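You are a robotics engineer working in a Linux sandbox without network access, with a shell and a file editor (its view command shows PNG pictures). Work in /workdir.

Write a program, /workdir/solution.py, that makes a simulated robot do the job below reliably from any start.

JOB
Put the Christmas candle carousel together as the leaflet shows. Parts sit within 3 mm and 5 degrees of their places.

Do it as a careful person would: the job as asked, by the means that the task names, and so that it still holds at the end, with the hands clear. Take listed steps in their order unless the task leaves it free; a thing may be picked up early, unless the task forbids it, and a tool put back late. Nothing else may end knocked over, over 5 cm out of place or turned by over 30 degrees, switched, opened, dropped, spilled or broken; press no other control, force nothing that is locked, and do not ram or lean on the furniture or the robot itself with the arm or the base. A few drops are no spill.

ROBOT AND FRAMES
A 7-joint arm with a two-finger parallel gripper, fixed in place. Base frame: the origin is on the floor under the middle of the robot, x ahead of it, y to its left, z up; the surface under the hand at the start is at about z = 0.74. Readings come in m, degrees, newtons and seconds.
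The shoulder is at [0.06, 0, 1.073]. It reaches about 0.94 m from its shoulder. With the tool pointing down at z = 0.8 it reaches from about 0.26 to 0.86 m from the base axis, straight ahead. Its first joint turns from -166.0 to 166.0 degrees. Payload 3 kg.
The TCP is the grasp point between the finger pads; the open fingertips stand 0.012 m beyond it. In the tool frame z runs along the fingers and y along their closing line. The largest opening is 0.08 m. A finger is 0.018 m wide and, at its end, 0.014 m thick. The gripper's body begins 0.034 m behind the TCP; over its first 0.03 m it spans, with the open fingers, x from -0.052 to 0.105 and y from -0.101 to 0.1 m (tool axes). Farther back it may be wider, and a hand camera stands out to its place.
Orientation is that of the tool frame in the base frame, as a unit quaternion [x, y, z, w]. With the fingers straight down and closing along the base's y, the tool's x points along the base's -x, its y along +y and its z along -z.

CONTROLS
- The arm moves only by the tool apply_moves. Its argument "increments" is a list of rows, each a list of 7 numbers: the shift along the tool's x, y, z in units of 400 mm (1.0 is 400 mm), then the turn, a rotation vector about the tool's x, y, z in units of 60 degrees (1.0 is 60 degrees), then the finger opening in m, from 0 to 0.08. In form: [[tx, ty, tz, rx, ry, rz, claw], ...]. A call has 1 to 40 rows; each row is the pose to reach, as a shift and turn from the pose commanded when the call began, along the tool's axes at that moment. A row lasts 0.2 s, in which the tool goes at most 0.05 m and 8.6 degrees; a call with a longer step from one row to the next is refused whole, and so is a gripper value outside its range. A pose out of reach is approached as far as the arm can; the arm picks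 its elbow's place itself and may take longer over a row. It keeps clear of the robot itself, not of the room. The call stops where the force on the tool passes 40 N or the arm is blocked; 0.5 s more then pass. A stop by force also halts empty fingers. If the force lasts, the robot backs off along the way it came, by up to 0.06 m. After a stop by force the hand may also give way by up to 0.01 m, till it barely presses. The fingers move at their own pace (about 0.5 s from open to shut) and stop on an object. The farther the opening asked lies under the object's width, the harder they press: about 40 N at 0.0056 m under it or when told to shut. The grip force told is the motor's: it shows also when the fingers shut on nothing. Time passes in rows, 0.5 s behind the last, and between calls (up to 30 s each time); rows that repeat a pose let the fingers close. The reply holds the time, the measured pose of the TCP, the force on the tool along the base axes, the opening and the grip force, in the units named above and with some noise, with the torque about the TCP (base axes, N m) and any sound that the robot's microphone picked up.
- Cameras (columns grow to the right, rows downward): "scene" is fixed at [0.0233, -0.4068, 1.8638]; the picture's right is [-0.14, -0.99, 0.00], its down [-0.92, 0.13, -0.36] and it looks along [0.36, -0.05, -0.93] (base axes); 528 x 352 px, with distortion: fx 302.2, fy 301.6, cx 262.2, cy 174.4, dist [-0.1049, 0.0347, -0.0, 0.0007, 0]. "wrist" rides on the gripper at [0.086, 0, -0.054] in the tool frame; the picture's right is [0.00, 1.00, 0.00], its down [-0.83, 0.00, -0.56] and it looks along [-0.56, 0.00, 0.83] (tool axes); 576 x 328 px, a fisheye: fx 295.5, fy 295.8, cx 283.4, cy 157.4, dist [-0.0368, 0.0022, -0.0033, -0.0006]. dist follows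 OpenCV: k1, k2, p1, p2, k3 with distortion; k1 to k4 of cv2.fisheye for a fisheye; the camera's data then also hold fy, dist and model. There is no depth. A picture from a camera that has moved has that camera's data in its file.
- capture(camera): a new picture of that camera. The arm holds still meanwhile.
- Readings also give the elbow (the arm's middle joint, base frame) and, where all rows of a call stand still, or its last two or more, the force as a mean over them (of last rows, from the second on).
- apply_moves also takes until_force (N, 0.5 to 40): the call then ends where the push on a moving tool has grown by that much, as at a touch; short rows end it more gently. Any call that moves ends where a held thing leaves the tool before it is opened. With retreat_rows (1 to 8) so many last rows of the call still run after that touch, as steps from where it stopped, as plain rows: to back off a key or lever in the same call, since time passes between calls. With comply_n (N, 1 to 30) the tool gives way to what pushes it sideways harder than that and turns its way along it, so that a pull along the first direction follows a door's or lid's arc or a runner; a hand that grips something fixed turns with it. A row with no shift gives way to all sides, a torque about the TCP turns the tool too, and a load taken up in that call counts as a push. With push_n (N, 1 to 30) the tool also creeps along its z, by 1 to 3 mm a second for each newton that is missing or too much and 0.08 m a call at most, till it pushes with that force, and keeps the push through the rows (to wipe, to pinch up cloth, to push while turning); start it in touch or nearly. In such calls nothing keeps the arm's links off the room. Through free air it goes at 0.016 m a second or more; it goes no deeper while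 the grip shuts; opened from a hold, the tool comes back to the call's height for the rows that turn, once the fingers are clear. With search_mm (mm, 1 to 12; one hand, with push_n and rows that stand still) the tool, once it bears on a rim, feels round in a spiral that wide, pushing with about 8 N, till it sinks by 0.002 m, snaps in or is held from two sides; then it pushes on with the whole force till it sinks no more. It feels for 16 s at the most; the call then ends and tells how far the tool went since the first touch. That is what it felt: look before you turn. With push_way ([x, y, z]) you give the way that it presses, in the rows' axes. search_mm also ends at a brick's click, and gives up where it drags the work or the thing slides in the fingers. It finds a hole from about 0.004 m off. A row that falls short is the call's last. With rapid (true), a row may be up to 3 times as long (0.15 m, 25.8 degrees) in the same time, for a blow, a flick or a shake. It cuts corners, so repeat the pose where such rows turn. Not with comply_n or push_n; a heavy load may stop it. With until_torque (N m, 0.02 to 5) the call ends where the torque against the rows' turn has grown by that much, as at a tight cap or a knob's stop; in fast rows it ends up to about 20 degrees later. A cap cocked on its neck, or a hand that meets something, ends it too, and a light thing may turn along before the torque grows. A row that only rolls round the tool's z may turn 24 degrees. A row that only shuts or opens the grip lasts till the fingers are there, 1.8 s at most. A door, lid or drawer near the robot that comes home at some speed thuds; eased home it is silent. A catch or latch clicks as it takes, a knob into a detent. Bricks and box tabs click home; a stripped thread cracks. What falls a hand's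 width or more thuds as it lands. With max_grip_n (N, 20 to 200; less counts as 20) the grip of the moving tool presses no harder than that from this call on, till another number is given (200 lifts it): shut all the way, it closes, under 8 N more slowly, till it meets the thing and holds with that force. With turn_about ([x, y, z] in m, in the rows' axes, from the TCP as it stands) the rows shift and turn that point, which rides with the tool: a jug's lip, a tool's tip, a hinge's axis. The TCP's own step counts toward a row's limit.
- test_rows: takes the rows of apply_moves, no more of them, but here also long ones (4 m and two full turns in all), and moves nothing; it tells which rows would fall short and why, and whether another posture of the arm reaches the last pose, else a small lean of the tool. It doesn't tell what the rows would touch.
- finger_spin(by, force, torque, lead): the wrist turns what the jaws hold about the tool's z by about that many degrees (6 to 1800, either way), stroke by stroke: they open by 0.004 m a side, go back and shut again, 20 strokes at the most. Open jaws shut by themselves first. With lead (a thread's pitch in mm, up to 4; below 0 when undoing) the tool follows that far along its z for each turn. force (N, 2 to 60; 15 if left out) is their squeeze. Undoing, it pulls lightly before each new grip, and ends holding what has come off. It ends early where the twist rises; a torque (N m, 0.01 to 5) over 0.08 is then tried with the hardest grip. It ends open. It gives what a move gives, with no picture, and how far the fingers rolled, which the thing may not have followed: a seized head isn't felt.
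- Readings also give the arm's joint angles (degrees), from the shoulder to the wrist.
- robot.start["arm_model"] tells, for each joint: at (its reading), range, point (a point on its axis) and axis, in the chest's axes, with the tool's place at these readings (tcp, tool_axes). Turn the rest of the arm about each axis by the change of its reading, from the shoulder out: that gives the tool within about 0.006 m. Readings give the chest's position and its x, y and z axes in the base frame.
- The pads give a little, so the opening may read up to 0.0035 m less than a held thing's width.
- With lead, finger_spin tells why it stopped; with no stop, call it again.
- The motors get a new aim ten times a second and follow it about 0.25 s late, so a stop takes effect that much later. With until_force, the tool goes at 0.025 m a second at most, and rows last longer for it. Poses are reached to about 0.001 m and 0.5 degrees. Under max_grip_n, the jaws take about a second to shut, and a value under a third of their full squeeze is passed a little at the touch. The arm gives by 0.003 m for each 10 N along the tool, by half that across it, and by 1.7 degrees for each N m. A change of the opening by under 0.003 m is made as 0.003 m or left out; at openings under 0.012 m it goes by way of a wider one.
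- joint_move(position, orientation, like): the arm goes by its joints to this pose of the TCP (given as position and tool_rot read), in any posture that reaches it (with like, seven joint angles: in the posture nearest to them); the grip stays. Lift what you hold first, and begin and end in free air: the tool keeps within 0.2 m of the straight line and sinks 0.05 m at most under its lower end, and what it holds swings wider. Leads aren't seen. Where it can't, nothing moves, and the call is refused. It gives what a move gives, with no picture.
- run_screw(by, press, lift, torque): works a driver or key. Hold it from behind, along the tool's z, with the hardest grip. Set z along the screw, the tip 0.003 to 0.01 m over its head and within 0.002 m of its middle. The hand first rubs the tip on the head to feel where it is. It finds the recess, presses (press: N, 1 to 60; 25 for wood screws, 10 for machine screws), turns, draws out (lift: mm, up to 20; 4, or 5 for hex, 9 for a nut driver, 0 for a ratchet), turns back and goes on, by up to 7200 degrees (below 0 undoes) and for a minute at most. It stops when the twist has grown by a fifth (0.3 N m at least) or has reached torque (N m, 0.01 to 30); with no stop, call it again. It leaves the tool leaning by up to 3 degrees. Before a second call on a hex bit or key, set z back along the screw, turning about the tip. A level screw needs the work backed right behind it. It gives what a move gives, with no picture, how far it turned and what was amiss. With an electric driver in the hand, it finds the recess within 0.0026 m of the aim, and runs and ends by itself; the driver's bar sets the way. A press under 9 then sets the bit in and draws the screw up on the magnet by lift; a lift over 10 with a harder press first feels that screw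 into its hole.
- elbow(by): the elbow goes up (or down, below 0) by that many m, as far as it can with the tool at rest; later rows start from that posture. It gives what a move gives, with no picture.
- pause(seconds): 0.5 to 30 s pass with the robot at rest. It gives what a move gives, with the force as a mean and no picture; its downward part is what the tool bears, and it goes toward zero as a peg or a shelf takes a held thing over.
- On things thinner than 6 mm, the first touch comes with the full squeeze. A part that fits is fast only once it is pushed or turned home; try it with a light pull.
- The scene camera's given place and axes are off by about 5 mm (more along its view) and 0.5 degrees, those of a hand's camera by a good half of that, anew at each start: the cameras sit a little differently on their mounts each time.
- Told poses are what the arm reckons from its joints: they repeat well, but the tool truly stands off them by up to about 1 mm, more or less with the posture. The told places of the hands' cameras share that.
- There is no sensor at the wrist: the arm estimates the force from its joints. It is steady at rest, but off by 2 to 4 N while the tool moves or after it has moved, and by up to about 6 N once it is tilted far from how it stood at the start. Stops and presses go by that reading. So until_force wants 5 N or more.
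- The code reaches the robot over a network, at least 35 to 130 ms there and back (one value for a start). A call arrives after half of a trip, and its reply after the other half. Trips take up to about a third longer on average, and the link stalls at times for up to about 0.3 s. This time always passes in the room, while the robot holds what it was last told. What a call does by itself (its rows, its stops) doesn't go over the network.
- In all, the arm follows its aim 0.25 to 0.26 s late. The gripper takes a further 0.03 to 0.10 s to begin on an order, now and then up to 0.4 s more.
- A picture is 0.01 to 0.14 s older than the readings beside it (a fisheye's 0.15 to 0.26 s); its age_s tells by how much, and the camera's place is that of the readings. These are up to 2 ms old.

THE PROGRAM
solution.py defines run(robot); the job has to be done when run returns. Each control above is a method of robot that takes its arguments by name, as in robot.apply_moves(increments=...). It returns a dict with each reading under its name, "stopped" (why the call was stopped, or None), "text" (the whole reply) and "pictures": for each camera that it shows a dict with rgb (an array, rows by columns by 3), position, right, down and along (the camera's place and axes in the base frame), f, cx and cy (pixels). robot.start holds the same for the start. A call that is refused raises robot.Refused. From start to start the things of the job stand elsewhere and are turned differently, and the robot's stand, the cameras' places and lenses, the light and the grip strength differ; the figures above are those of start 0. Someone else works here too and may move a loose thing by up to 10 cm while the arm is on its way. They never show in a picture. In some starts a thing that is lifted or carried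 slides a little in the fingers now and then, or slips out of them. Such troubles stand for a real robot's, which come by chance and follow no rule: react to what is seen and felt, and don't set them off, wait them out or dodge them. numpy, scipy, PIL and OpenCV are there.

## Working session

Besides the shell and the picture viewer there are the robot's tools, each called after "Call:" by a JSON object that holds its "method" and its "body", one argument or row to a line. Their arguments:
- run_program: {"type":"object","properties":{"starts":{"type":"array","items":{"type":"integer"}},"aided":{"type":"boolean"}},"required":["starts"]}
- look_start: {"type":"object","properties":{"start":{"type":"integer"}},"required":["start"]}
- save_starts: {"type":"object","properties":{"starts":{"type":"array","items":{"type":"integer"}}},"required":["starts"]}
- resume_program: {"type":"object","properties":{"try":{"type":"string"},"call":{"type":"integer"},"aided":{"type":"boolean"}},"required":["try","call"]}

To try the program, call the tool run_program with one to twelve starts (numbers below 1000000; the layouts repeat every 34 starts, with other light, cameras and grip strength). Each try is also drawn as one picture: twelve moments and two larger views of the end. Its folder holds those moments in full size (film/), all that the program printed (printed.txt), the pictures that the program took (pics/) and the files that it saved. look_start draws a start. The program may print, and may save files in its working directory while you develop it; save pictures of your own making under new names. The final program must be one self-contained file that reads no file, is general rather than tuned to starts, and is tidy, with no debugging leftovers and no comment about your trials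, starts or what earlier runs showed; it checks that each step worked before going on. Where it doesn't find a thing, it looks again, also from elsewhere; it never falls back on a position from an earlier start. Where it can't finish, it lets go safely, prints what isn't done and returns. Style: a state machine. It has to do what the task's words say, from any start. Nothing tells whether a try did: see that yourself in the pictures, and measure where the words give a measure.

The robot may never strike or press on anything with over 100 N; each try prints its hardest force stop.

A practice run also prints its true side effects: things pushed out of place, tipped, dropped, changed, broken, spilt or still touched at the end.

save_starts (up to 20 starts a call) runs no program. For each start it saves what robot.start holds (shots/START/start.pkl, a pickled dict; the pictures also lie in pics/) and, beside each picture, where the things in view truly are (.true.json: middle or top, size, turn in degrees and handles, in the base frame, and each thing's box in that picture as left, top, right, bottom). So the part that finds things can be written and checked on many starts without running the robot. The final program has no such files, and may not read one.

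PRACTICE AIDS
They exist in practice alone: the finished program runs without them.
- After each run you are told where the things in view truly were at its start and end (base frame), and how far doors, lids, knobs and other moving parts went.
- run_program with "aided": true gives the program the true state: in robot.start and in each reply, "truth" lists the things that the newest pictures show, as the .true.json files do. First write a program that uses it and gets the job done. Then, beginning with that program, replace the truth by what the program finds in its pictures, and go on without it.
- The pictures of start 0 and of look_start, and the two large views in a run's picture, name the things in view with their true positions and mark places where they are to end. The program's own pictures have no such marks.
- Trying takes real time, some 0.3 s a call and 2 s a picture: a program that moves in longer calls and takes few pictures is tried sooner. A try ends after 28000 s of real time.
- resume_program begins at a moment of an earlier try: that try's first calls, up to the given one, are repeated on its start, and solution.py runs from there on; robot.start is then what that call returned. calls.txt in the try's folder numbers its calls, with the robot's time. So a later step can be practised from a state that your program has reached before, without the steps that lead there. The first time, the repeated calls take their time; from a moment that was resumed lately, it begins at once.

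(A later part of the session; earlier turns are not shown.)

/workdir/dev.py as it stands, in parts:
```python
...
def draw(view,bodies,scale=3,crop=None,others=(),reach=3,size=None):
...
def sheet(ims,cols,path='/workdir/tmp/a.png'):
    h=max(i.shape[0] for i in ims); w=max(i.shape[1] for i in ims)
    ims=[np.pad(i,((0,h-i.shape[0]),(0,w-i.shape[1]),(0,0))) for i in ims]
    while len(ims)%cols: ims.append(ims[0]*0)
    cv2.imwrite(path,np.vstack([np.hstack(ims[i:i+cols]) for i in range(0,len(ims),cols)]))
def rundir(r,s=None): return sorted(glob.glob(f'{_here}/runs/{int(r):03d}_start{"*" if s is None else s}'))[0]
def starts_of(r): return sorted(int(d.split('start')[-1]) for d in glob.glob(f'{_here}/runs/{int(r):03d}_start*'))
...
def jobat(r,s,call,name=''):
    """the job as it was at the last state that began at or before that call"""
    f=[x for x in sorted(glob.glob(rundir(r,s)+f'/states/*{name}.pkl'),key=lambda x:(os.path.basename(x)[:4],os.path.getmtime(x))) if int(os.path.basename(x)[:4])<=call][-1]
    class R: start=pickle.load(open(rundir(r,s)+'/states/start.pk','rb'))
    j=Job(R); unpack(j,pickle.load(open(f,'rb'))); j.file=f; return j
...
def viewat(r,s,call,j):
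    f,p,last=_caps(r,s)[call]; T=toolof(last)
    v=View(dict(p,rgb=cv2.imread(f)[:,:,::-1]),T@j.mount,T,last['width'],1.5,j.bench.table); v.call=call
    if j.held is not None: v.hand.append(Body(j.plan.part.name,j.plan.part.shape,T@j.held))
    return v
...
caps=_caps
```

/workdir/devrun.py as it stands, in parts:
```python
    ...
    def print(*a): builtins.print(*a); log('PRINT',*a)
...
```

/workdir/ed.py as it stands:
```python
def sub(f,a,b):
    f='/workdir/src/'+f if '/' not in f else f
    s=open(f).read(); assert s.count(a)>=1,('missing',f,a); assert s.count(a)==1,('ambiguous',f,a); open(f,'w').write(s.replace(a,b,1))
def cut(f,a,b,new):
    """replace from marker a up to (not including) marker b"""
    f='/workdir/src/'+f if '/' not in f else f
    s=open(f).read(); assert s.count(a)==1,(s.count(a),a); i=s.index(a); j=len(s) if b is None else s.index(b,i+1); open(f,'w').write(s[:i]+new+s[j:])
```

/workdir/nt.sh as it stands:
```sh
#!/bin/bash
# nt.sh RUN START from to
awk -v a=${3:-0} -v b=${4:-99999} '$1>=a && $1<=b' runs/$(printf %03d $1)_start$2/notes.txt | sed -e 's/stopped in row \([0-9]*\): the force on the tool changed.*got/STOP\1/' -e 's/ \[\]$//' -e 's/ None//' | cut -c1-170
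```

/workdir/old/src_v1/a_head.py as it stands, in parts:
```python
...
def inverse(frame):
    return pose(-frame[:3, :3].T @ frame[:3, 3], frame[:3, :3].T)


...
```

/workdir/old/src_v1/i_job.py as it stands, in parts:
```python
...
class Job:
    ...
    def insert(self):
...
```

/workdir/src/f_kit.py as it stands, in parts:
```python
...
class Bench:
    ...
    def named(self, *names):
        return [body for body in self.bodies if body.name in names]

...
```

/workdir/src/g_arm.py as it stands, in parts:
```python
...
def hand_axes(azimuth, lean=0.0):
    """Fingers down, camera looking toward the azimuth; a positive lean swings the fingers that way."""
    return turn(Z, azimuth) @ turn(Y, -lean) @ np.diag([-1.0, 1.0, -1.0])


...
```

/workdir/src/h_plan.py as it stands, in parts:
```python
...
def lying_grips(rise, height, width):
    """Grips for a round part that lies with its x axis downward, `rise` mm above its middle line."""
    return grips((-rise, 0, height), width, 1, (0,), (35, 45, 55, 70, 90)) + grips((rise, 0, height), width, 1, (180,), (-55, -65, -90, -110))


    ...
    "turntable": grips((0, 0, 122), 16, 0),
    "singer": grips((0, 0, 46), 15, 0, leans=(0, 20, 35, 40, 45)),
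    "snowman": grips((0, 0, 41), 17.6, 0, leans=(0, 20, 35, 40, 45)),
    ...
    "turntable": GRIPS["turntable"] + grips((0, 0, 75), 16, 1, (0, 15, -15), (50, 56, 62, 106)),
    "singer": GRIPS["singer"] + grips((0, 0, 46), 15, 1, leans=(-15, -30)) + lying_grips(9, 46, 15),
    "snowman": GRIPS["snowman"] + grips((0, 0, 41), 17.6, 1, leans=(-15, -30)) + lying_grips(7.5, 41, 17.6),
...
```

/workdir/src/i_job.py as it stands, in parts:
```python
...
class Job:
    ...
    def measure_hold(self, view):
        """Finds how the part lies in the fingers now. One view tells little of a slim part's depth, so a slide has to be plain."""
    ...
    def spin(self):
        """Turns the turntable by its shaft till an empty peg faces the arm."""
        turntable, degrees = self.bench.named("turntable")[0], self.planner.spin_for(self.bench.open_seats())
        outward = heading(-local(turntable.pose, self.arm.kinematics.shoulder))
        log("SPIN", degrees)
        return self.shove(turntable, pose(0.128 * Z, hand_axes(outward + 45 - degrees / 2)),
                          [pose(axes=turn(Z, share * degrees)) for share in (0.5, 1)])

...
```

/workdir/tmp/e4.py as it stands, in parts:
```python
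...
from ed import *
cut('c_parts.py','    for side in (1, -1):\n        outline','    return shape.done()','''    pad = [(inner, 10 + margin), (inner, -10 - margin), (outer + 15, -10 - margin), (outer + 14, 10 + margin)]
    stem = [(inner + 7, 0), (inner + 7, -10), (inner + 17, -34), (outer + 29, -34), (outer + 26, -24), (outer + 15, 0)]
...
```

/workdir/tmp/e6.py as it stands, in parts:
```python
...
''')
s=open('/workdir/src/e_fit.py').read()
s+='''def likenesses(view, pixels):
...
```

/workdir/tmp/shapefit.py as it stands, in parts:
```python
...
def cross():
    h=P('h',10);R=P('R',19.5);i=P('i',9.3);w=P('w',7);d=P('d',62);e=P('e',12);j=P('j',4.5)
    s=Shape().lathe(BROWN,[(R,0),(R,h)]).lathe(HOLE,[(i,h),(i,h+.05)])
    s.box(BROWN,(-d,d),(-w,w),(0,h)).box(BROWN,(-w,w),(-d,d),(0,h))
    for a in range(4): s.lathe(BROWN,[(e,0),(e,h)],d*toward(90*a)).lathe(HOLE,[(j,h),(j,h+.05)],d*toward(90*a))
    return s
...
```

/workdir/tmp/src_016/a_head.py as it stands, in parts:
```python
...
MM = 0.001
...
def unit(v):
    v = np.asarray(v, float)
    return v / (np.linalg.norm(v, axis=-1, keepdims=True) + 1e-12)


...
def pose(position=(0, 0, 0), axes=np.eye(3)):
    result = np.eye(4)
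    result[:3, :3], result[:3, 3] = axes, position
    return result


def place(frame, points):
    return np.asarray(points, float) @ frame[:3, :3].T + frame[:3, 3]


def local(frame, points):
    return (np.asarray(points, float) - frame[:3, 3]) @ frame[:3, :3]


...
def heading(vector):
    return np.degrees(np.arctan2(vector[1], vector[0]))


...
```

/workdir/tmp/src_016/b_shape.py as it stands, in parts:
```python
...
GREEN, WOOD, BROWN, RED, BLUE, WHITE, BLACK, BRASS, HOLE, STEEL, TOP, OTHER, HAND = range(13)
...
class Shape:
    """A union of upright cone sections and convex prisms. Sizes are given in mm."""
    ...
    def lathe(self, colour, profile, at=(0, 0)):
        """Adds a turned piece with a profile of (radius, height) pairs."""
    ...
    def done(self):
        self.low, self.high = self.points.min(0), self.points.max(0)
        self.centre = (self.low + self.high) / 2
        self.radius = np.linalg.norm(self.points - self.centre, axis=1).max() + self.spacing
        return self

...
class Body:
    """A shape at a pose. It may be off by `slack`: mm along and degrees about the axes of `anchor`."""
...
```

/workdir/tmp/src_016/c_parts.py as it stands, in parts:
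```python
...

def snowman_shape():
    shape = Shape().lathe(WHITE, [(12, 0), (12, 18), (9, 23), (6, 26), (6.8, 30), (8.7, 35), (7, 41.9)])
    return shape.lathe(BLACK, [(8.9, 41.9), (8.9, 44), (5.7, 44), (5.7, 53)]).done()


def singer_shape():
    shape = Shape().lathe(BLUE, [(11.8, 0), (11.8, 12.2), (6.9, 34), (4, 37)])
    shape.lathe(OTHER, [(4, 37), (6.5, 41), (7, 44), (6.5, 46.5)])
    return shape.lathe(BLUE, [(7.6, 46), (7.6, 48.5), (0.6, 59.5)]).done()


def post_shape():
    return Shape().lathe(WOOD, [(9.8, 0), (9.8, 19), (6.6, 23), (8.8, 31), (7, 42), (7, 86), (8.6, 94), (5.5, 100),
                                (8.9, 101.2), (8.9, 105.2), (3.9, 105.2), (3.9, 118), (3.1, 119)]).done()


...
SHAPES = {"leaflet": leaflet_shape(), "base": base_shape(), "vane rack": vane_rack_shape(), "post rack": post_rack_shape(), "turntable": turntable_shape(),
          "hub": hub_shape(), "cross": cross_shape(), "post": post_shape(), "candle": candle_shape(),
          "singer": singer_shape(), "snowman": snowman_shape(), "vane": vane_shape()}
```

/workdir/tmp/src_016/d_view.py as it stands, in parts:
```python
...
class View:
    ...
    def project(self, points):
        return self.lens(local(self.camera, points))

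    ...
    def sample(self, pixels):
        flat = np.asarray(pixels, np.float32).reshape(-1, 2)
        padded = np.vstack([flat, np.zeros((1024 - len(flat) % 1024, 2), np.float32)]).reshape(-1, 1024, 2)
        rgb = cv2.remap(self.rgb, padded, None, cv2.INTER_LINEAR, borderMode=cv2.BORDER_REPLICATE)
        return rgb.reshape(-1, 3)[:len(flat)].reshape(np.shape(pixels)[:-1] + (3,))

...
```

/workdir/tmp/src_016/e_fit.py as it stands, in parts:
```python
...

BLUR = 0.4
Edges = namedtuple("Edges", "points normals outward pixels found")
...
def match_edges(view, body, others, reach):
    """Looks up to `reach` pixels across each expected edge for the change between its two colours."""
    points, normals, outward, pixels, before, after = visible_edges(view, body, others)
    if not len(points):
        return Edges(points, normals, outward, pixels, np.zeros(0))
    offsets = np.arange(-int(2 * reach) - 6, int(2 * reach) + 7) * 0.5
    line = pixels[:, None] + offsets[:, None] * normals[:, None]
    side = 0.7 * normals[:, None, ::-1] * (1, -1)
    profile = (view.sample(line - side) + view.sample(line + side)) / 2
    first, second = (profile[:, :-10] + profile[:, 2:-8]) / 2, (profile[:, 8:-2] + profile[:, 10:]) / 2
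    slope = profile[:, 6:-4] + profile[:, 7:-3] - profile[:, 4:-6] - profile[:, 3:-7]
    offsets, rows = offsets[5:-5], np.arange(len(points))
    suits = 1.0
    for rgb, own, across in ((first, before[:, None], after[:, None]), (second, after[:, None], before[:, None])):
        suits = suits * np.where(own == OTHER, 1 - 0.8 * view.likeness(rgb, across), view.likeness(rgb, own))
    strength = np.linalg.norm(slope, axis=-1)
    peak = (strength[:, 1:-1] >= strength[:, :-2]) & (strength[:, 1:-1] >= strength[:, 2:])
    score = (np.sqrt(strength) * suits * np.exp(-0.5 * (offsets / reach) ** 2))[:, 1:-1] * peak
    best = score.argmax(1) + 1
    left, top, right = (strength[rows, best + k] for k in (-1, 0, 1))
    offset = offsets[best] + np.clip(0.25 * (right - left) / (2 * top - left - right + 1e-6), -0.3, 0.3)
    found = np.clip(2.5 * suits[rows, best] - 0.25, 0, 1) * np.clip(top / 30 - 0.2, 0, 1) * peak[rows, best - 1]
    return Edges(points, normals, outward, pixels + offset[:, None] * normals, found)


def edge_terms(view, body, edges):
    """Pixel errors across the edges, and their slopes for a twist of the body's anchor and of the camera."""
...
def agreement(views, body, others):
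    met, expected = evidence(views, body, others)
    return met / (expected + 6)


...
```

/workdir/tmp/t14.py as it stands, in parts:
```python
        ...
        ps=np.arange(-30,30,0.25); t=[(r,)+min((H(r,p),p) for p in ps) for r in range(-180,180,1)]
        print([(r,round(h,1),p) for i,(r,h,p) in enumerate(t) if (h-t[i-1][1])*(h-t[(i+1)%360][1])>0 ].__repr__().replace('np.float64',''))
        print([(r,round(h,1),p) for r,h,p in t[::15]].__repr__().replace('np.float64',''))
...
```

```bash
cd /workdir && ./nt.sh 17 0 119 345 | grep -v "locate turntable\|locate base\|confirm" | cut -c1-130 | head -70; grep -H "pokes [1-9]" runs/017_start*/notes.txt | sed 's/runs.017_start//; s/.notes.txt//'
```

```text
119 PLAN singer [0.202 -0.526 0.770] 3.18 seat [0.00 0.00 46.00] lean 39.95 roll 0.00 [-100 24 17 126 53 43 -132] [-60 55 16 64 -2
126 locate singer [0.26 0.15 -0.52] [-0.03 -0.01 0.00] 0.84
130 locate singer [0.01 -0.09 -0.01] [-0.01 -0.00 -0.00] 0.75
131 grasp 16.50 [-0.04 -0.06 -0.49] [-0.16 -0.23 -0.02] [0.14 0.89 0.45]
134 hold [-0.42 -0.10 2.27] [-0.38 -0.00 0.31] [0.43 0.51 0.49 0.47 0.00] foot [-0.42 0.29 2.27] 16.50
140 hold [-0.00 0.00 0.00] [-0.00 -0.00 -0.00] [0.48 0.36 0.57 0.36 0.00] foot [-0.00 0.00 0.00] 16.50
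143 hold [-0.00 0.00 -0.00] [0.00 -0.00 -0.00] [0.48 0.37 0.50 0.51 0.00] foot [-0.00 0.00 -0.00] 16.50
145 lower 6 [-0.01 0.46 9.15] [-0.50 1.80 0.70] True
148 hold [-0.00 0.00 -0.00] [0.00 -0.00 0.00] [0.41 0.31 0.50 0.49 0.00] foot [-0.00 -0.00 -0.00] 16.50
151 hold [-0.00 0.00 0.00] [0.00 0.00 -0.00] [0.47 0.43 0.52 0.51 0.00] foot [-0.00 -0.00 0.00] 16.50
153 lower 6 [0.41 -0.40 9.19] [-0.700 0.800 1.000] True
156 hold [0.00 -0.00 -0.00] [0.00 -0.00 -0.00] [0.42 0.32 0.52 0.51 0.00] foot [0.00 -0.00 -0.00] 16.50
159 hold [-0.00 0.00 -0.00] [0.00 0.00 -0.00] [0.46 0.40 0.53 0.49 0.00] foot [-0.00 0.00 0.00] 16.50
161 lower 6 [-0.63 0.41 9.27] [0.90 1.00 1.30] True
164 hold [1.70 0.04 -2.55] [0.07 0.00 -0.06] [0.39 0.38 0.52 0.47 0.00] foot [1.70 -0.04 -2.55] 16.50
167 hold [-0.00 -0.00 0.00] [0.00 0.00 -0.00] [0.51 0.52 0.52 0.52 0.00] foot [-0.00 -0.00 0.00] 16.50
169 lower 6 [0.472 -0.096 0.824] [-0.80 1.40 -0.40] False
170 lower 7 [0.47 0.00 0.02] [-1.60 2.10 0.10] True
174 SEATED singer pokes 3 -58.66
174 PLAN singer [0.263 -0.792 0.770] 1.46 TABLE [0.00 0.00 46.00] lean 19.98 roll 0.00 [-83 63 7 56 14 52 -69] [-85 26 1 115 2 58 
181 locate singer [0.02 -0.30 -0.44] [-0.04 0.01 0.00] 0.83
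185 locate singer [0.30 -0.07 -0.30] [0.02 0.01 -0.00] 0.77
186 grasp 16.10 [-0.46 -0.18 0.06] [-0.17 -0.12 0.18] [-0.18 0.62 -0.61]
189 hold [0.02 0.06 0.65] [-0.18 -0.00 0.06] [0.52 0.71 0.71 0.69 0.00] foot [0.02 0.22 0.65] 16.10
194 hold [-0.00 -0.00 -0.00] [0.00 -0.00 -0.00] [0.78 0.79 0.79 0.79 0.00] foot [-0.00 -0.00 -0.00] 16.10
196 lower 6 [0.00 0.35 -0.41] [0.50 0.60 0.10] False
205 missing {'singer': 1}
205 found [(array([ 0.11873202, -0.52498236,  0.76882154]), array([-0.,  0.,  8.]))]
205 PLAN singer [0.119 -0.525 0.769] 2.40 seat [0.00 0.00 46.00] lean 39.95 roll 0.00 [-92 36 4 100 13 81 -163] [-80 28 14 115 45 
210 locate singer [1.04 -0.00 0.19] [0.15 -0.12 0.00] 0.92
214 locate singer [-0.39 -0.91 0.62] [0.05 -0.05 0.00] 0.80
215 grasp 16.50 [1.04 -0.25 -0.61] [-0.04 0.13 0.11] [1.15 0.08 -0.58]
218 hold [0.00 0.00 -0.00] [-0.00 0.00 -0.00] [0.64 0.52 0.50 0.44 0.00] foot [0.00 0.00 -0.00] 16.50
223 hold [-1.29 0.00 2.97] [0.11 -0.00 -0.09] [0.44 0.49 0.44 0.49 0.00] foot [-1.29 -0.11 2.97] 16.30
226 hold [-0.411 -0.276 0.715] [-0.73 0.00 0.65] [0.44 0.49 0.48 0.45 0.00] foot [-0.414 0.533 0.710] 16.30
228 lower 6 [0.11 -0.18 9.43] [-1.00 0.10 0.10] True
231 hold [0.00 -0.00 0.00] [-0.00 0.00 -0.00] [0.48 0.44 0.43 0.42 0.00] foot [0.00 -0.00 0.00] 16.10
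234 hold [0.00 -0.00 -0.00] [0.00 0.00 -0.00] [0.49 0.46 0.41 0.41 0.00] foot [0.00 -0.00 -0.00] 16.10
236 lower 6 [0.35 -0.21 9.27] [0.80 1.20 0.40] True
239 hold [0.00 0.00 0.00] [0.00 0.00 -0.00] [0.48 0.42 0.43 0.38 0.00] foot [0.00 0.00 0.00] 16.10
242 hold [-0.00 0.00 0.00] [0.00 -0.00 -0.00] [0.51 0.51 0.50 0.39 0.00] foot [-0.00 0.00 0.00] 16.10
244 lower 6 [1.00 0.48 9.00] [-1.20 0.70 -0.40] True
247 hold [-0.00 0.00 -0.00] [-0.00 -0.00 -0.00] [0.47 0.44 0.45 0.46 0.00] foot [-0.00 0.00 -0.00] 16.10
250 hold [-0.00 -0.00 -0.00] [-0.00 0.00 0.00] [0.50 0.51 0.51 0.52 0.00] foot [-0.00 -0.00 -0.00] 16.10
252 lower 6 [-1.32 -0.71 9.63] [-0.40 0.50 0.70] True
255 hold [0.00 -0.00 -0.00] [0.00 0.00 0.00] [0.48 0.49 0.49 0.52 0.00] foot [0.00 -0.00 -0.00] 16.10
258 hold [0.00 -0.00 -0.00] [0.00 -0.00 0.00] [0.47 0.48 0.48 0.38 0.00] foot [0.00 -0.00 -0.00] 16.10
260 lower 6 [1.03 0.71 9.29] [-0.10 1.60 -0.30] True
263 hold [0.00 0.00 0.00] [0.00 0.00 0.00] [0.44 0.45 0.44 0.36 0.00] foot [0.00 0.00 0.00] 16.10
266 hold [0.00 -0.00 -0.00] [-0.00 0.00 0.00] [0.47 0.48 0.50 0.49 0.00] foot [0.00 -0.00 -0.00] 16.10
268 lower 6 [-1.32 -0.81 9.47] [0.70 1.80 -1.40] True
271 hold [-0.00 0.00 0.00] [-0.00 0.00 -0.00] [0.46 0.46 0.46 0.46 0.00] foot [-0.00 0.00 0.00] 16.10
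274 hold [-0.00 -0.00 -0.00] [-0.00 0.00 -0.00] [0.46 0.43 0.45 0.41 0.00] foot [0.00 -0.00 -0.00] 16.10
276 lower 6 [-0.83 1.07 9.33] [-0.30 1.50 -0.40] True
279 hold [-0.00 -0.00 0.00] [0.00 0.00 0.00] [0.45 0.32 0.42 0.37 0.00] foot [-0.00 0.00 0.00] 16.10
282 hold [0.19 -0.07 0.01] [0.01 0.00 0.01] [0.47 0.50 0.50 0.51 0.00] foot [0.19 -0.07 0.01] 16.10
284 lower 6 [0.34 -1.14 9.20] [-0.90 0.10 0.50] True
287 hold [-0.00 -0.00 -0.00] [0.00 0.00 0.00] [0.46 0.47 0.47 0.47 0.00] foot [0.00 -0.00 -0.00] 16.10
290 hold [0.00 -0.00 -0.00] [-0.00 0.00 0.00] [0.48 0.49 0.50 0.33 0.00] foot [-0.00 -0.00 0.00] 16.10
292 lower 6 [2.83 1.78 9.35] [0.50 1.70 0.40] True
295 hold [-0.00 0.00 0.00] [0.00 0.00 0.00] [0.43 0.33 0.39 0.34 0.00] foot [-0.00 0.00 0.00] 16.10
298 hold [0.00 -0.00 -0.00] [-0.00 0.00 0.00] [0.51 0.51 0.51 0.33 0.00] foot [0.00 -0.00 -0.00] 16.10
300 lower 6 [-2.21 -1.70 9.86] [-0.100 -0.500 0.900] True
301 PRINT push: the singer does not go in
312 hold [1.33 0.42 -2.60] [1.13 5.87 -0.13] [0.34 0.38 0.46 0.69 0.00] foot [5.09 -0.37 -5.79] 16.10
312 PLAN singer [0.448 -0.405 1.122] 1.95 seat [0.26 0.37 47.19] lean 45.94 roll 0.00 [-83 28 16 116 54 50 -129]
316 hold [0.00 0.00 -0.00] [-0.00 0.00 -0.00] [0.55 0.50 0.41 0.37 0.00] foot [0.00 0.00 -0.00] 16.10
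319 hold [-0.84 -0.43 1.51] [-1.089 -0.004 1.116] [0.40 0.44 0.45 0.45 0.00] foot [-0.86 0.85 1.50] 16.10
321 lower 6 [0.596 0.001 1.088] [1.50 1.40 -0.40] False
322 lower 7 [0.60 -0.40 -0.11] [2.20 1.50 4.80] False
0:174 SEATED singer pokes 3 -58.66
12:585 SEATED vane pokes 1 -52.82
16:132 SEATED singer pokes 2 -57.74
16:396 SEATED candle pokes 2 -57.53
16:547 SEATED vane pokes 1 -57.25
16:617 SEATED vane pokes 1 -57.25
2:607 SEATED vane pokes 1 -54.17
25:494 SEATED candle pokes 1 -50.94
7:616 SEATED vane pokes 2 -58.48
7:718 SEATED vane pokes 1 -58.48
```

```bash
cd /workdir && cat > tmp/hv.py <<'E'
"""hv.py RUN name start:call ... : overlay of held part (or named body) at those captures"""
import sys; sys.path.insert(0,'/workdir')
from dev import *
def state_after(r,s,c):
    n=min(int(os.path.basename(f)[:4]) for f in glob.glob(rundir(r,s)+'/states/*.pkl') if int(os.path.basename(f)[:4])>=c); return jobat(r,s,n)
if __name__=='__main__':
  r=int(sys.argv[1]); ims=[]
  for a in sys.argv[3:]:
    s,c=map(int,a.split(':')); c=max(k for k in caps(r,s) if k<=c); j=state_after(r,s,c) if sys.argv[2]=='held' else jobat(r,s,c-1); v=viewat(r,s,c,j)
    b=v.hand[-1] if sys.argv[2]=='held' else j.plan.part if sys.argv[2]=='part' else j.bench.named(sys.argv[2])[0]
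    ims.append(draw(v,[b],crop='auto',size=380,others=j.bench.bodies))
  sheet(ims,3)
E
python3 tmp/hv.py 17 held 0:134 0:143 0:218 0:226 0:312 16:110
```

```text
(no output)
```

View /workdir/tmp/a.png

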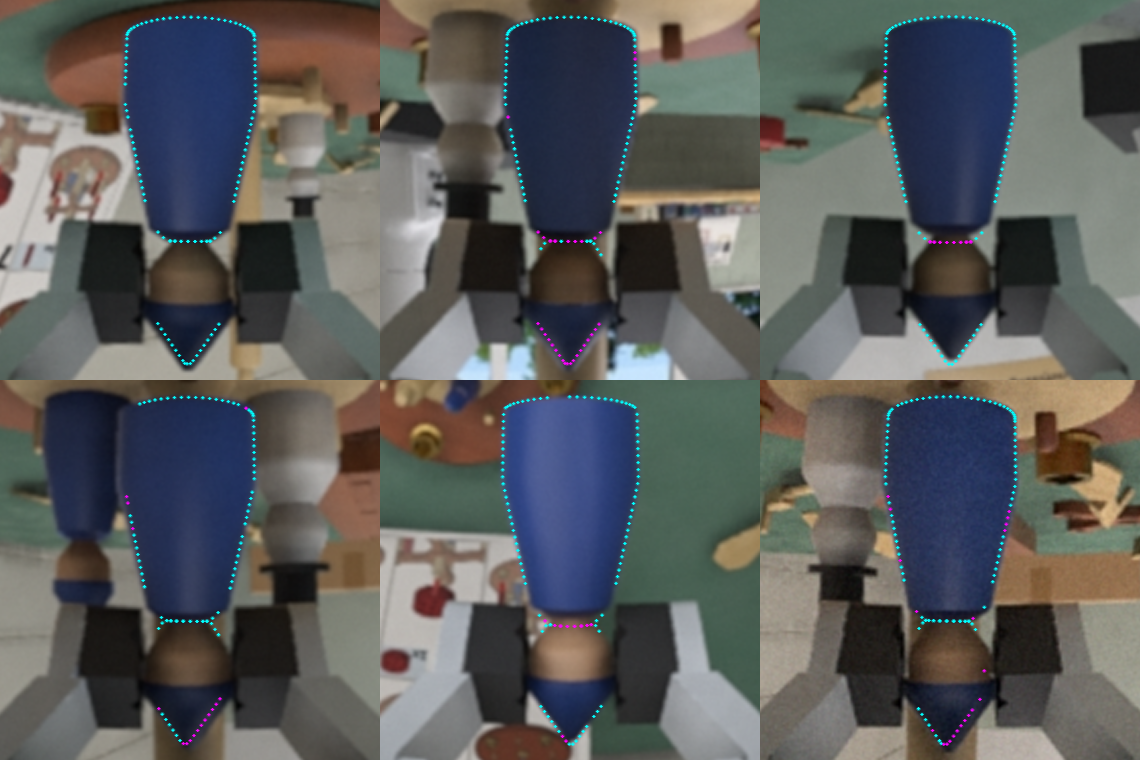

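```bash
cd /workdir && cat > tmp/w4.py <<'E'
import sys; sys.path.insert(0,'/workdir'); sys.path.insert(0,'/workdir/tmp')
from hv import *
def episodes(r,name):
    for s in starts_of(r):
        cur=None
        for l in open(rundir(r,s)+'/notes.txt'):
            w=l.split()
            if w[1]=='PLAN': cur=dict(s=s,name=w[2],plan=l,holds=[],bad=False,lower=[])
            elif cur and w[1]=='hold': cur['holds'].append((int(w[0]),[np.array(x.split(),float) for x in re.findall(r'\[([^\]]*)\]',l)]))
            elif cur and w[1]=='lower': cur['lower'].append(np.array(re.findall(r'\[([^\]]*)\]',l)[0].split(),float))
            elif cur and w[1]=='PRINT': cur['bad']=True
            elif cur and w[1]=='SEATED' and cur['name']==name and 'None' not in cur['plan']: cur['pokes']=int(w[4]); yield cur
if __name__=='__main__':
  ims=[]
  for name in ('singer','snowman'):
    n=0
    for r in (16,17):
      for e in episodes(r,name):
        tot=sum(h[1][3] for h in e['holds'][:3]); 
        if name=='singer': print(r,e['s'],e['pokes'],tot.round(1),[h[1][2][0] for h in e['holds'][:3]],e['lower'][-1][2])
        c,h=e['holds'][0]
        if e['pokes']==0 and not e['bad'] and np.abs(tot).max()<0.8 and n<3:
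            n+=1; j=state_after(r,e['s'],c); v=viewat(r,e['s'],c,j); b=v.hand[-1]
            eye=local(b.pose,v.eye); side=unit(np.cross(Z,eye)); K=11
            zz,yy=np.mgrid[64:-3:-1/K,-15:15:1/K]
            im=v.sample(v.project(place(b.pose,(zz[...,None]*Z+yy[...,None]*side)*MM)))[:,:,::-1]
            im=np.ascontiguousarray(np.clip(im*1.5,0,255).astype('u1'))
            for x,y,z0,z1,r0,r1,_ in b.shape.cones/MM:
                for sg in (-1,1): cv2.line(im,(int((15+sg*r0)*K),int((64-z0)*K)),(int((15+sg*r1)*K),int((64-z1)*K)),(0,255,255),1)
            for z in range(0,64,5): cv2.putText(im,f'-{z}',(0,int((64-z)*K)+4),0,0.4,(0,0,255))
            cv2.putText(im,f'eye z {eye[2]/MM:.0f}',(200,15),0,0.5,(0,0,255)); ims.append(im)
  sheet(ims[:3]+ims[-1:],4)
E
python3 tmp/w4.py | sed 's/np.float64//g'
```

```text
16 6 0 [-0.8  0.   1.1] [(0.6), (0.63), (0.6)] 0.13
16 7 0 [-1.4 -1.   1.2] [(0.44), (0.44), (0.54)] 0.24
16 9 0 [ 0.4 -0.3  0.7] [(0.38), (0.51), (0.56)] -0.12
16 9 0 [-0.3 -0.1 -0.1] [(0.65), (0.57), (0.54)] 0.34
16 10 0 [-0.1 -1.  -1. ] [(0.31), (0.52), (0.54)] 0.25
16 10 0 [-1.3 -0.  -0. ] [(0.46), (0.6), (0.48)] 0.01
16 11 0 [0. 0. 0.] [(0.57), (0.52), (0.55)] 0.24
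16 12 0 [ 0.3  0.5 -0.2] [(0.47), (0.53), (0.51)] 0.11
16 13 0 [0.5 0.1 0.9] [(0.39), (0.52), (0.46)] 0.16
16 13 0 [-0.5 -0.1  1.1] [(0.55), (0.49), (0.57)] -0.08
16 14 0 [ 0.1 -0.5 -0.1] [(0.65), (0.51), (0.52)] -0.1
16 14 0 [0.2 0.  0. ] [(0.66), (0.54), (0.52)] -0.08
17 0 3 [-0.4  0.3  2.3] [(0.43), (0.48), (0.48)] 0.02
17 2 0 [-1.   0.   0.6] [(0.51), (0.57), (0.55)] 0.22
17 2 0 [0. 0. 0.] [(0.71), (0.61), (0.58)] -0.01
17 7 0 [ 0.2  0.  -0.2] [(0.65), (0.65), (0.68)] 0.43
17 7 0 [0. 0. 0.] [(0.7), (0.65), (0.55)] 0.07
17 9 0 [0. 0. 0.] [(0.56), (0.59), (0.61)] -0.39
17 9 0 [-0.2 -0.  -0.5] [(0.56), (0.58), (0.51)] 0.18
17 11 0 [ 0.3 -0.  -0. ] [(0.54), (0.61), (0.56)] 0.47
17 11 0 [ 0.4  0.2 -0.3] [(0.55), (0.57), (0.51)] 0.18
17 12 0 [-0.6 -0.   0.9] [(0.55), (0.53), (0.62)] -0.32
17 12 0 [-0.3  0.7  0.6] [(0.61), (0.49), (0.41)] 0.36
17 15 0 [-0.1 -0.8  0.4] [(0.39), (0.63), (0.57)] 0.4
17 15 0 [-0.1 -0.1  0.2] [(0.59), (0.5), (0.49)] 0.14
17 16 2 [-0.8  0.4  2.1] [(0.52), (0.53), (0.52)] -0.58
17 16 0 [-0.2 -0.4 -0.1] [(0.56), (0.55), (0.52)] 0.34
17 20 0 [-0.8  0.   0.4] [(0.55), (0.51), (0.59)] -0.16
17 20 0 [-1.1 -0.2  0.6] [(0.41), (0.53), (0.49)] 0.11
17 25 0 [ 0.  -0.1 -0.4] [(0.62), (0.51), (0.53)] 0.33
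17 25 0 [-0.5 -0.5  0.1] [(0.41), (0.61), (0.57)] 0.13
17 28 0 [-0.6  0.2  1. ] [(0.54), (0.6), (0.61)] -0.18
17 28 0 [ 0.4  0.2 -0.2] [(0.47), (0.43), (0.56)] 0.45
17 33 0 [-0.2  0.5  0.1] [(0.38), (0.47), (0.45)] 0.32
```

View /workdir/tmp/a.png

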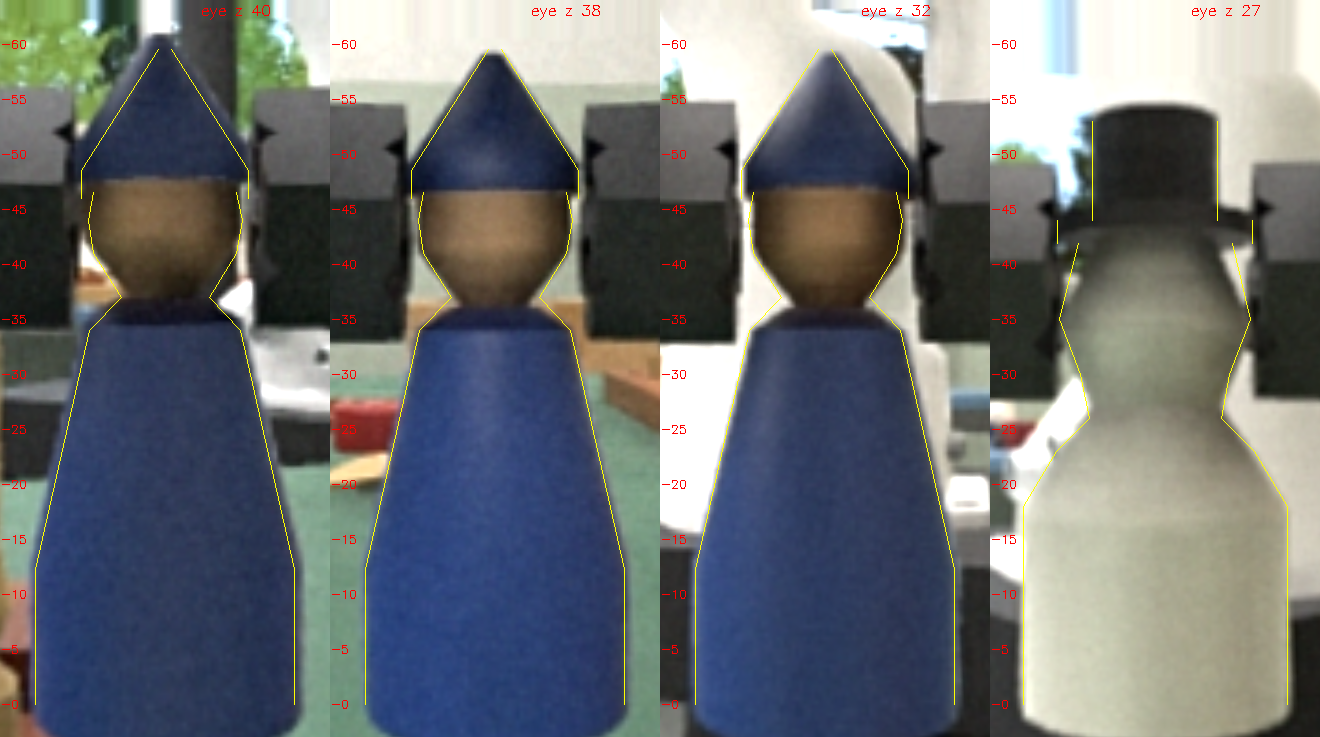

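```bash
cd /workdir && python3 - <<'E'
from ed import *
cut('c_parts.py','def snowman_shape','def post_shape','''def snowman_shape():
    shape = Shape().lathe(WHITE, [(12, 0), (12, 18), (5.9, 26), (8.7, 35), (5.2, 42)])
    return shape.lathe(BLACK, [(9, 42), (9, 44), (5.8, 44), (5.8, 53)]).done()


def singer_shape():
    shape = Shape().lathe(BLUE, [(12, 0), (12, 12), (7, 34), (3.3, 36)]).lathe(OTHER, [(3.3, 36), (6.6, 42), (6.4, 46)])
    return shape.lathe(BLUE, [(8, 46), (8, 48), (1, 59)]).done()


''')
s=open('src/h_plan.py').read().replace('(0, 0, 46), 15,','(0, 0, 46), 16,').replace('lying_grips(9, 46, 15)','lying_grips(9, 46, 16)'); open('src/h_plan.py','w').write(s)
E
cat > tmp/w5.py <<'E'
from w4 import *
import dev
for name in sys.argv[1:]:
  out=[]
  for r in (16,17):
    for e in episodes(r,name):
        c,h=e['holds'][0]; j=state_after(r,e['s'],c)
        if j.held is None or len(e['holds'])<3: continue
        nominal=inverse(pose(h[0]*MM,spin(np.radians(h[1]))))@j.held; held=nominal; qs=[]
        for c,h in e['holds'][:3]:
            j=state_after(r,e['s'],c); j.held=held; j.centred=True; v=viewat(r,e['s'],c,j); dev.log=lambda *a:qs.append(a[3][:4]); j.measure_hold(v); held=j.held
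        up=pose(v.tool[:3,3],hand_axes(heading(v.tool[:3,1])-90))
        d=(local(up,(v.tool@held)[:3,3])-local(up,(v.tool@nominal)[:3,3]))/MM; out.append([*d,*np.mean(qs,0)])
        if np.abs(d).max()>1.2: print(name,r,e['s'],c,e['pokes'],d.round(1),np.round(qs,2).tolist())
  print(name,len(out),np.mean(out,0).round(2),np.std(out,0).round(2))
E
python3 tmp/w5.py singer snowman
```

```text
singer 16 9 105 0 [ 2.2 -0.5 -0.4] [[0.44, 0.71, 0.71, 0.72], [0.76, 0.77, 0.77, 0.77], [0.7, 0.71, 0.71, 0.7]]
singer 17 0 143 3 [ 1.9 -0.1  0.3] [[0.57, 0.78, 0.77, 0.77], [0.5, 0.56, 0.56, 0.55], [0.46, 0.47, 0.47, 0.47]]
singer 17 16 109 2 [ 1.4 -0.1 -0. ] [[0.66, 0.82, 0.82, 0.82], [0.65, 0.67, 0.67, 0.67], [0.64, 0.63, 0.63, 0.6]]
singer 34 [ 0.28 -0.11 -0.17  0.6   0.67  0.67  0.67] [0.66 0.33 0.33 0.06 0.05 0.05 0.05]
snowman 16 7 96 0 [ 1.2  1.4 -0.1] [[0.3, 0.82, 0.82, 0.82], [0.75, 0.74, 0.74, 0.75], [0.74, 0.75, 0.75, 0.75]]
snowman 17 7 79 0 [ 6.1 -0.3 -0.7] [[0.2, 0.42, 0.84, 0.83], [0.64, 0.64, 0.63, 0.64], [0.66, 0.66, 0.66, 0.61]]
snowman 17 20 140 0 [-0.3 -0.6  1.3] [[0.39, 0.7, 0.71, 0.71], [0.24, 0.63, 0.63, 0.64], [0.62, 0.63, 0.63, 0.61]]
snowman 19 [ 0.61 -0.11  0.07  0.53  0.6   0.6   0.61] [1.35 0.46 0.45 0.04 0.07 0.07 0.07]
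```

```bash
cd /workdir && cat > tmp/w6.py <<'E'
from w4 import *
def rect(v,b):
    eye=local(b.pose,v.eye); side=unit(np.cross(Z,eye)); K=9
    zz,yy=np.mgrid[64:-5:-1/K,-15:15:1/K]
    im=v.sample(v.project(place(b.pose,(zz[...,None]*Z+yy[...,None]*side)*MM)))[:,:,::-1]
    im=np.ascontiguousarray(np.clip(im*1.5,0,255).astype('u1'))
    for x,y,z0,z1,r0,r1,_ in b.shape.cones/MM:
        for sg in (-1,1): cv2.line(im,(int((15+sg*r0)*K),int((64-z0)*K)),(int((15+sg*r1)*K),int((64-z1)*K)),(0,255,255),1)
    return im
ims=[]
for r,s,c0 in ((17,0,134),(17,0,218),(17,16,100)):
  for e in episodes(r,'singer'):
    c,h=e['holds'][0]
    if e['s']==s and abs(c-c0)<9:
        j=state_after(r,s,c); j.held=inverse(pose(h[0]*MM,spin(np.radians(h[1]))))@j.held; v=viewat(r,s,c,j); print(j.mount[:3,3]/MM)
        j0=jobat(r,s,c-3,'pick'); v0=viewat(r,s,max(k for k in caps(r,s) if k<c),j0)
        ims+=[rect(v0,Body('singer',SHAPES['singer'],v0.tool@j.held)),rect(v,v.hand[-1])]
sheet(ims,4)
for s in starts_of(17): print(s,(jobat(17,s,40).mount[:3,3]/MM).round(1),(jobat(17,s,300).mount[:3,3]/MM).round(1),(jobat(17,s,900).mount[:3,3]/MM).round(1))
E
python3 tmp/w6.py
```

```text
[ 91.1002   0.6262 -58.7379]
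[ 86.9796  -0.6515 -57.7816]
0 [ 91.1   1.2 -59. ] [ 91.1   0.6 -58.7] [ 91.1   0.6 -58.7]
2 [ 87.3   2.6 -54.6] [ 87.3   1.7 -53.5] [ 87.3   1.7 -54.2]
7 [ 89.7   2.8 -59.3] [ 89.7   2.  -58.1] [ 89.7   2.  -58.5]
9 [ 86.3   0.4 -52.2] [ 86.3   0.2 -51.1] [ 86.3   0.2 -51.2]
11 [ 84.5   2.2 -52.8] [ 84.5   1.4 -52.4] [ 84.5   1.4 -52.8]
12 [ 85.3   0.5 -53.3] [ 85.3   0.5 -52.4] [ 85.3   0.5 -52.8]
15 [ 84.6   2.6 -53.2] [ 84.6   1.6 -52.7] [ 84.6   1.6 -52.8]
16 [ 87.   -0.3 -58.5] [ 87.   -0.7 -57.1] [ 87.   -0.7 -57.3]
20 [ 80.4  -0.8 -48.9] [ 80.4  -1.9 -48.3] [ 80.4  -1.9 -48.8]
25 [ 86.7   1.2 -51.9] [ 86.7  -0.2 -51. ] [ 86.7  -0.2 -50.9]
28 [ 84.4   0.3 -55.1] [ 84.4   0.2 -54.2] [ 84.4   0.2 -54.4]
33 [ 89.5   2.1 -57.1] [ 89.5   2.1 -56.4] [ 89.5   2.1 -56.4]
```

View /workdir/tmp/a.png

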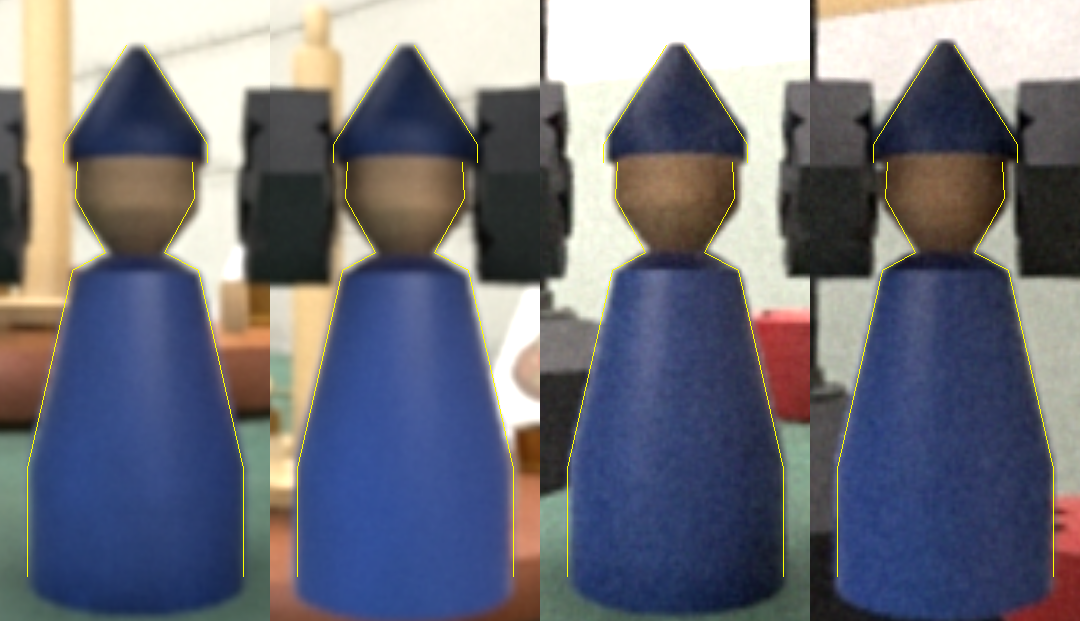

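```bash
cd /workdir && python3 - <<'E'
from ed import *
sub('e_fit.py','''    slope = profile[:, 6:-4] + profile[:, 7:-3] - profile[:, 4:-6] - profile[:, 3:-7]
''','''    level = profile.mean((1, 2), keepdims=True) + 1
    light = level / GAMMA * (profile / level) ** GAMMA
    slope = light[:, 6:-4] + light[:, 7:-3] - light[:, 4:-6] - light[:, 3:-7]
''')
sub('e_fit.py','BLUR = 0.4','BLUR, GAMMA = 0.4, 1.0')
E
cat > tmp/w7.py <<'E'
from w4 import *
import dev
for name in ('singer','snowman','post','candle','vane','hub'):
  cases=[]
  for r in (16,17):
    for e in episodes(r,name):
        c,h=e['holds'][0]; j=state_after(r,e['s'],c)
        if j.held is None or len(e['holds'])<3 or np.abs(h[3]).max()>3 or sum(x[0]==(r,e['s']) for x in cases)>1: continue
        j.held=inverse(pose(h[0]*MM*(1,0,1),spin(np.radians(h[1])*Y)))@j.held; v=viewat(r,e['s'],c,j); cases.append(((r,e['s']),v,j.bench.bodies))
  for g in (1,1.5,2.2):
    dev.GAMMA=g; out=[]
    for _,v,bodies in cases:
        b=v.hand[-1]; e=match_edges(v,b,bodies,3); err,_=edge_terms(v,b,e); w=e.found*np.abs(e.outward)
        out.append([(w*err*e.outward).sum()/w.sum(),agreement([v],b,bodies)])
    print(name,g,len(out),np.mean(out,0).round(2),np.std(out,0).round(2))
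E
python3 tmp/w7.py
```

```text
singer 1 34 [0.15 0.62] [0.34 0.12]
singer 1.5 34 [0.07 0.63] [0.34 0.12]
singer 2.2 34 [-0.03  0.63] [0.33 0.12]
snowman 1 18 [-0.2   0.55] [0.25 0.1 ]
snowman 1.5 18 [-0.21  0.56] [0.26 0.11]
snowman 2.2 18 [-0.21  0.56] [0.28 0.11]
post 1 34 [0.01 0.85] [0.09 0.04]
post 1.5 34 [0.03 0.85] [0.07 0.04]
post 2.2 34 [0.06 0.85] [0.05 0.04]
candle 1 32 [0.51 0.71] [0.18 0.05]
candle 1.5 32 [0.3  0.75] [0.16 0.04]
candle 2.2 32 [0.06 0.74] [0.15 0.04]
vane 1 32 [-0.16  0.69] [0.24 0.1 ]
vane 1.5 32 [-0.07  0.7 ] [0.23 0.1 ]
vane 2.2 32 [0.03 0.71] [0.24 0.1 ]
hub 1 16 [-0.05  0.77] [0.33 0.17]
hub 1.5 16 [-0.16  0.77] [0.33 0.18]
hub 2.2 16 [-0.27  0.76] [0.33 0.17]
```

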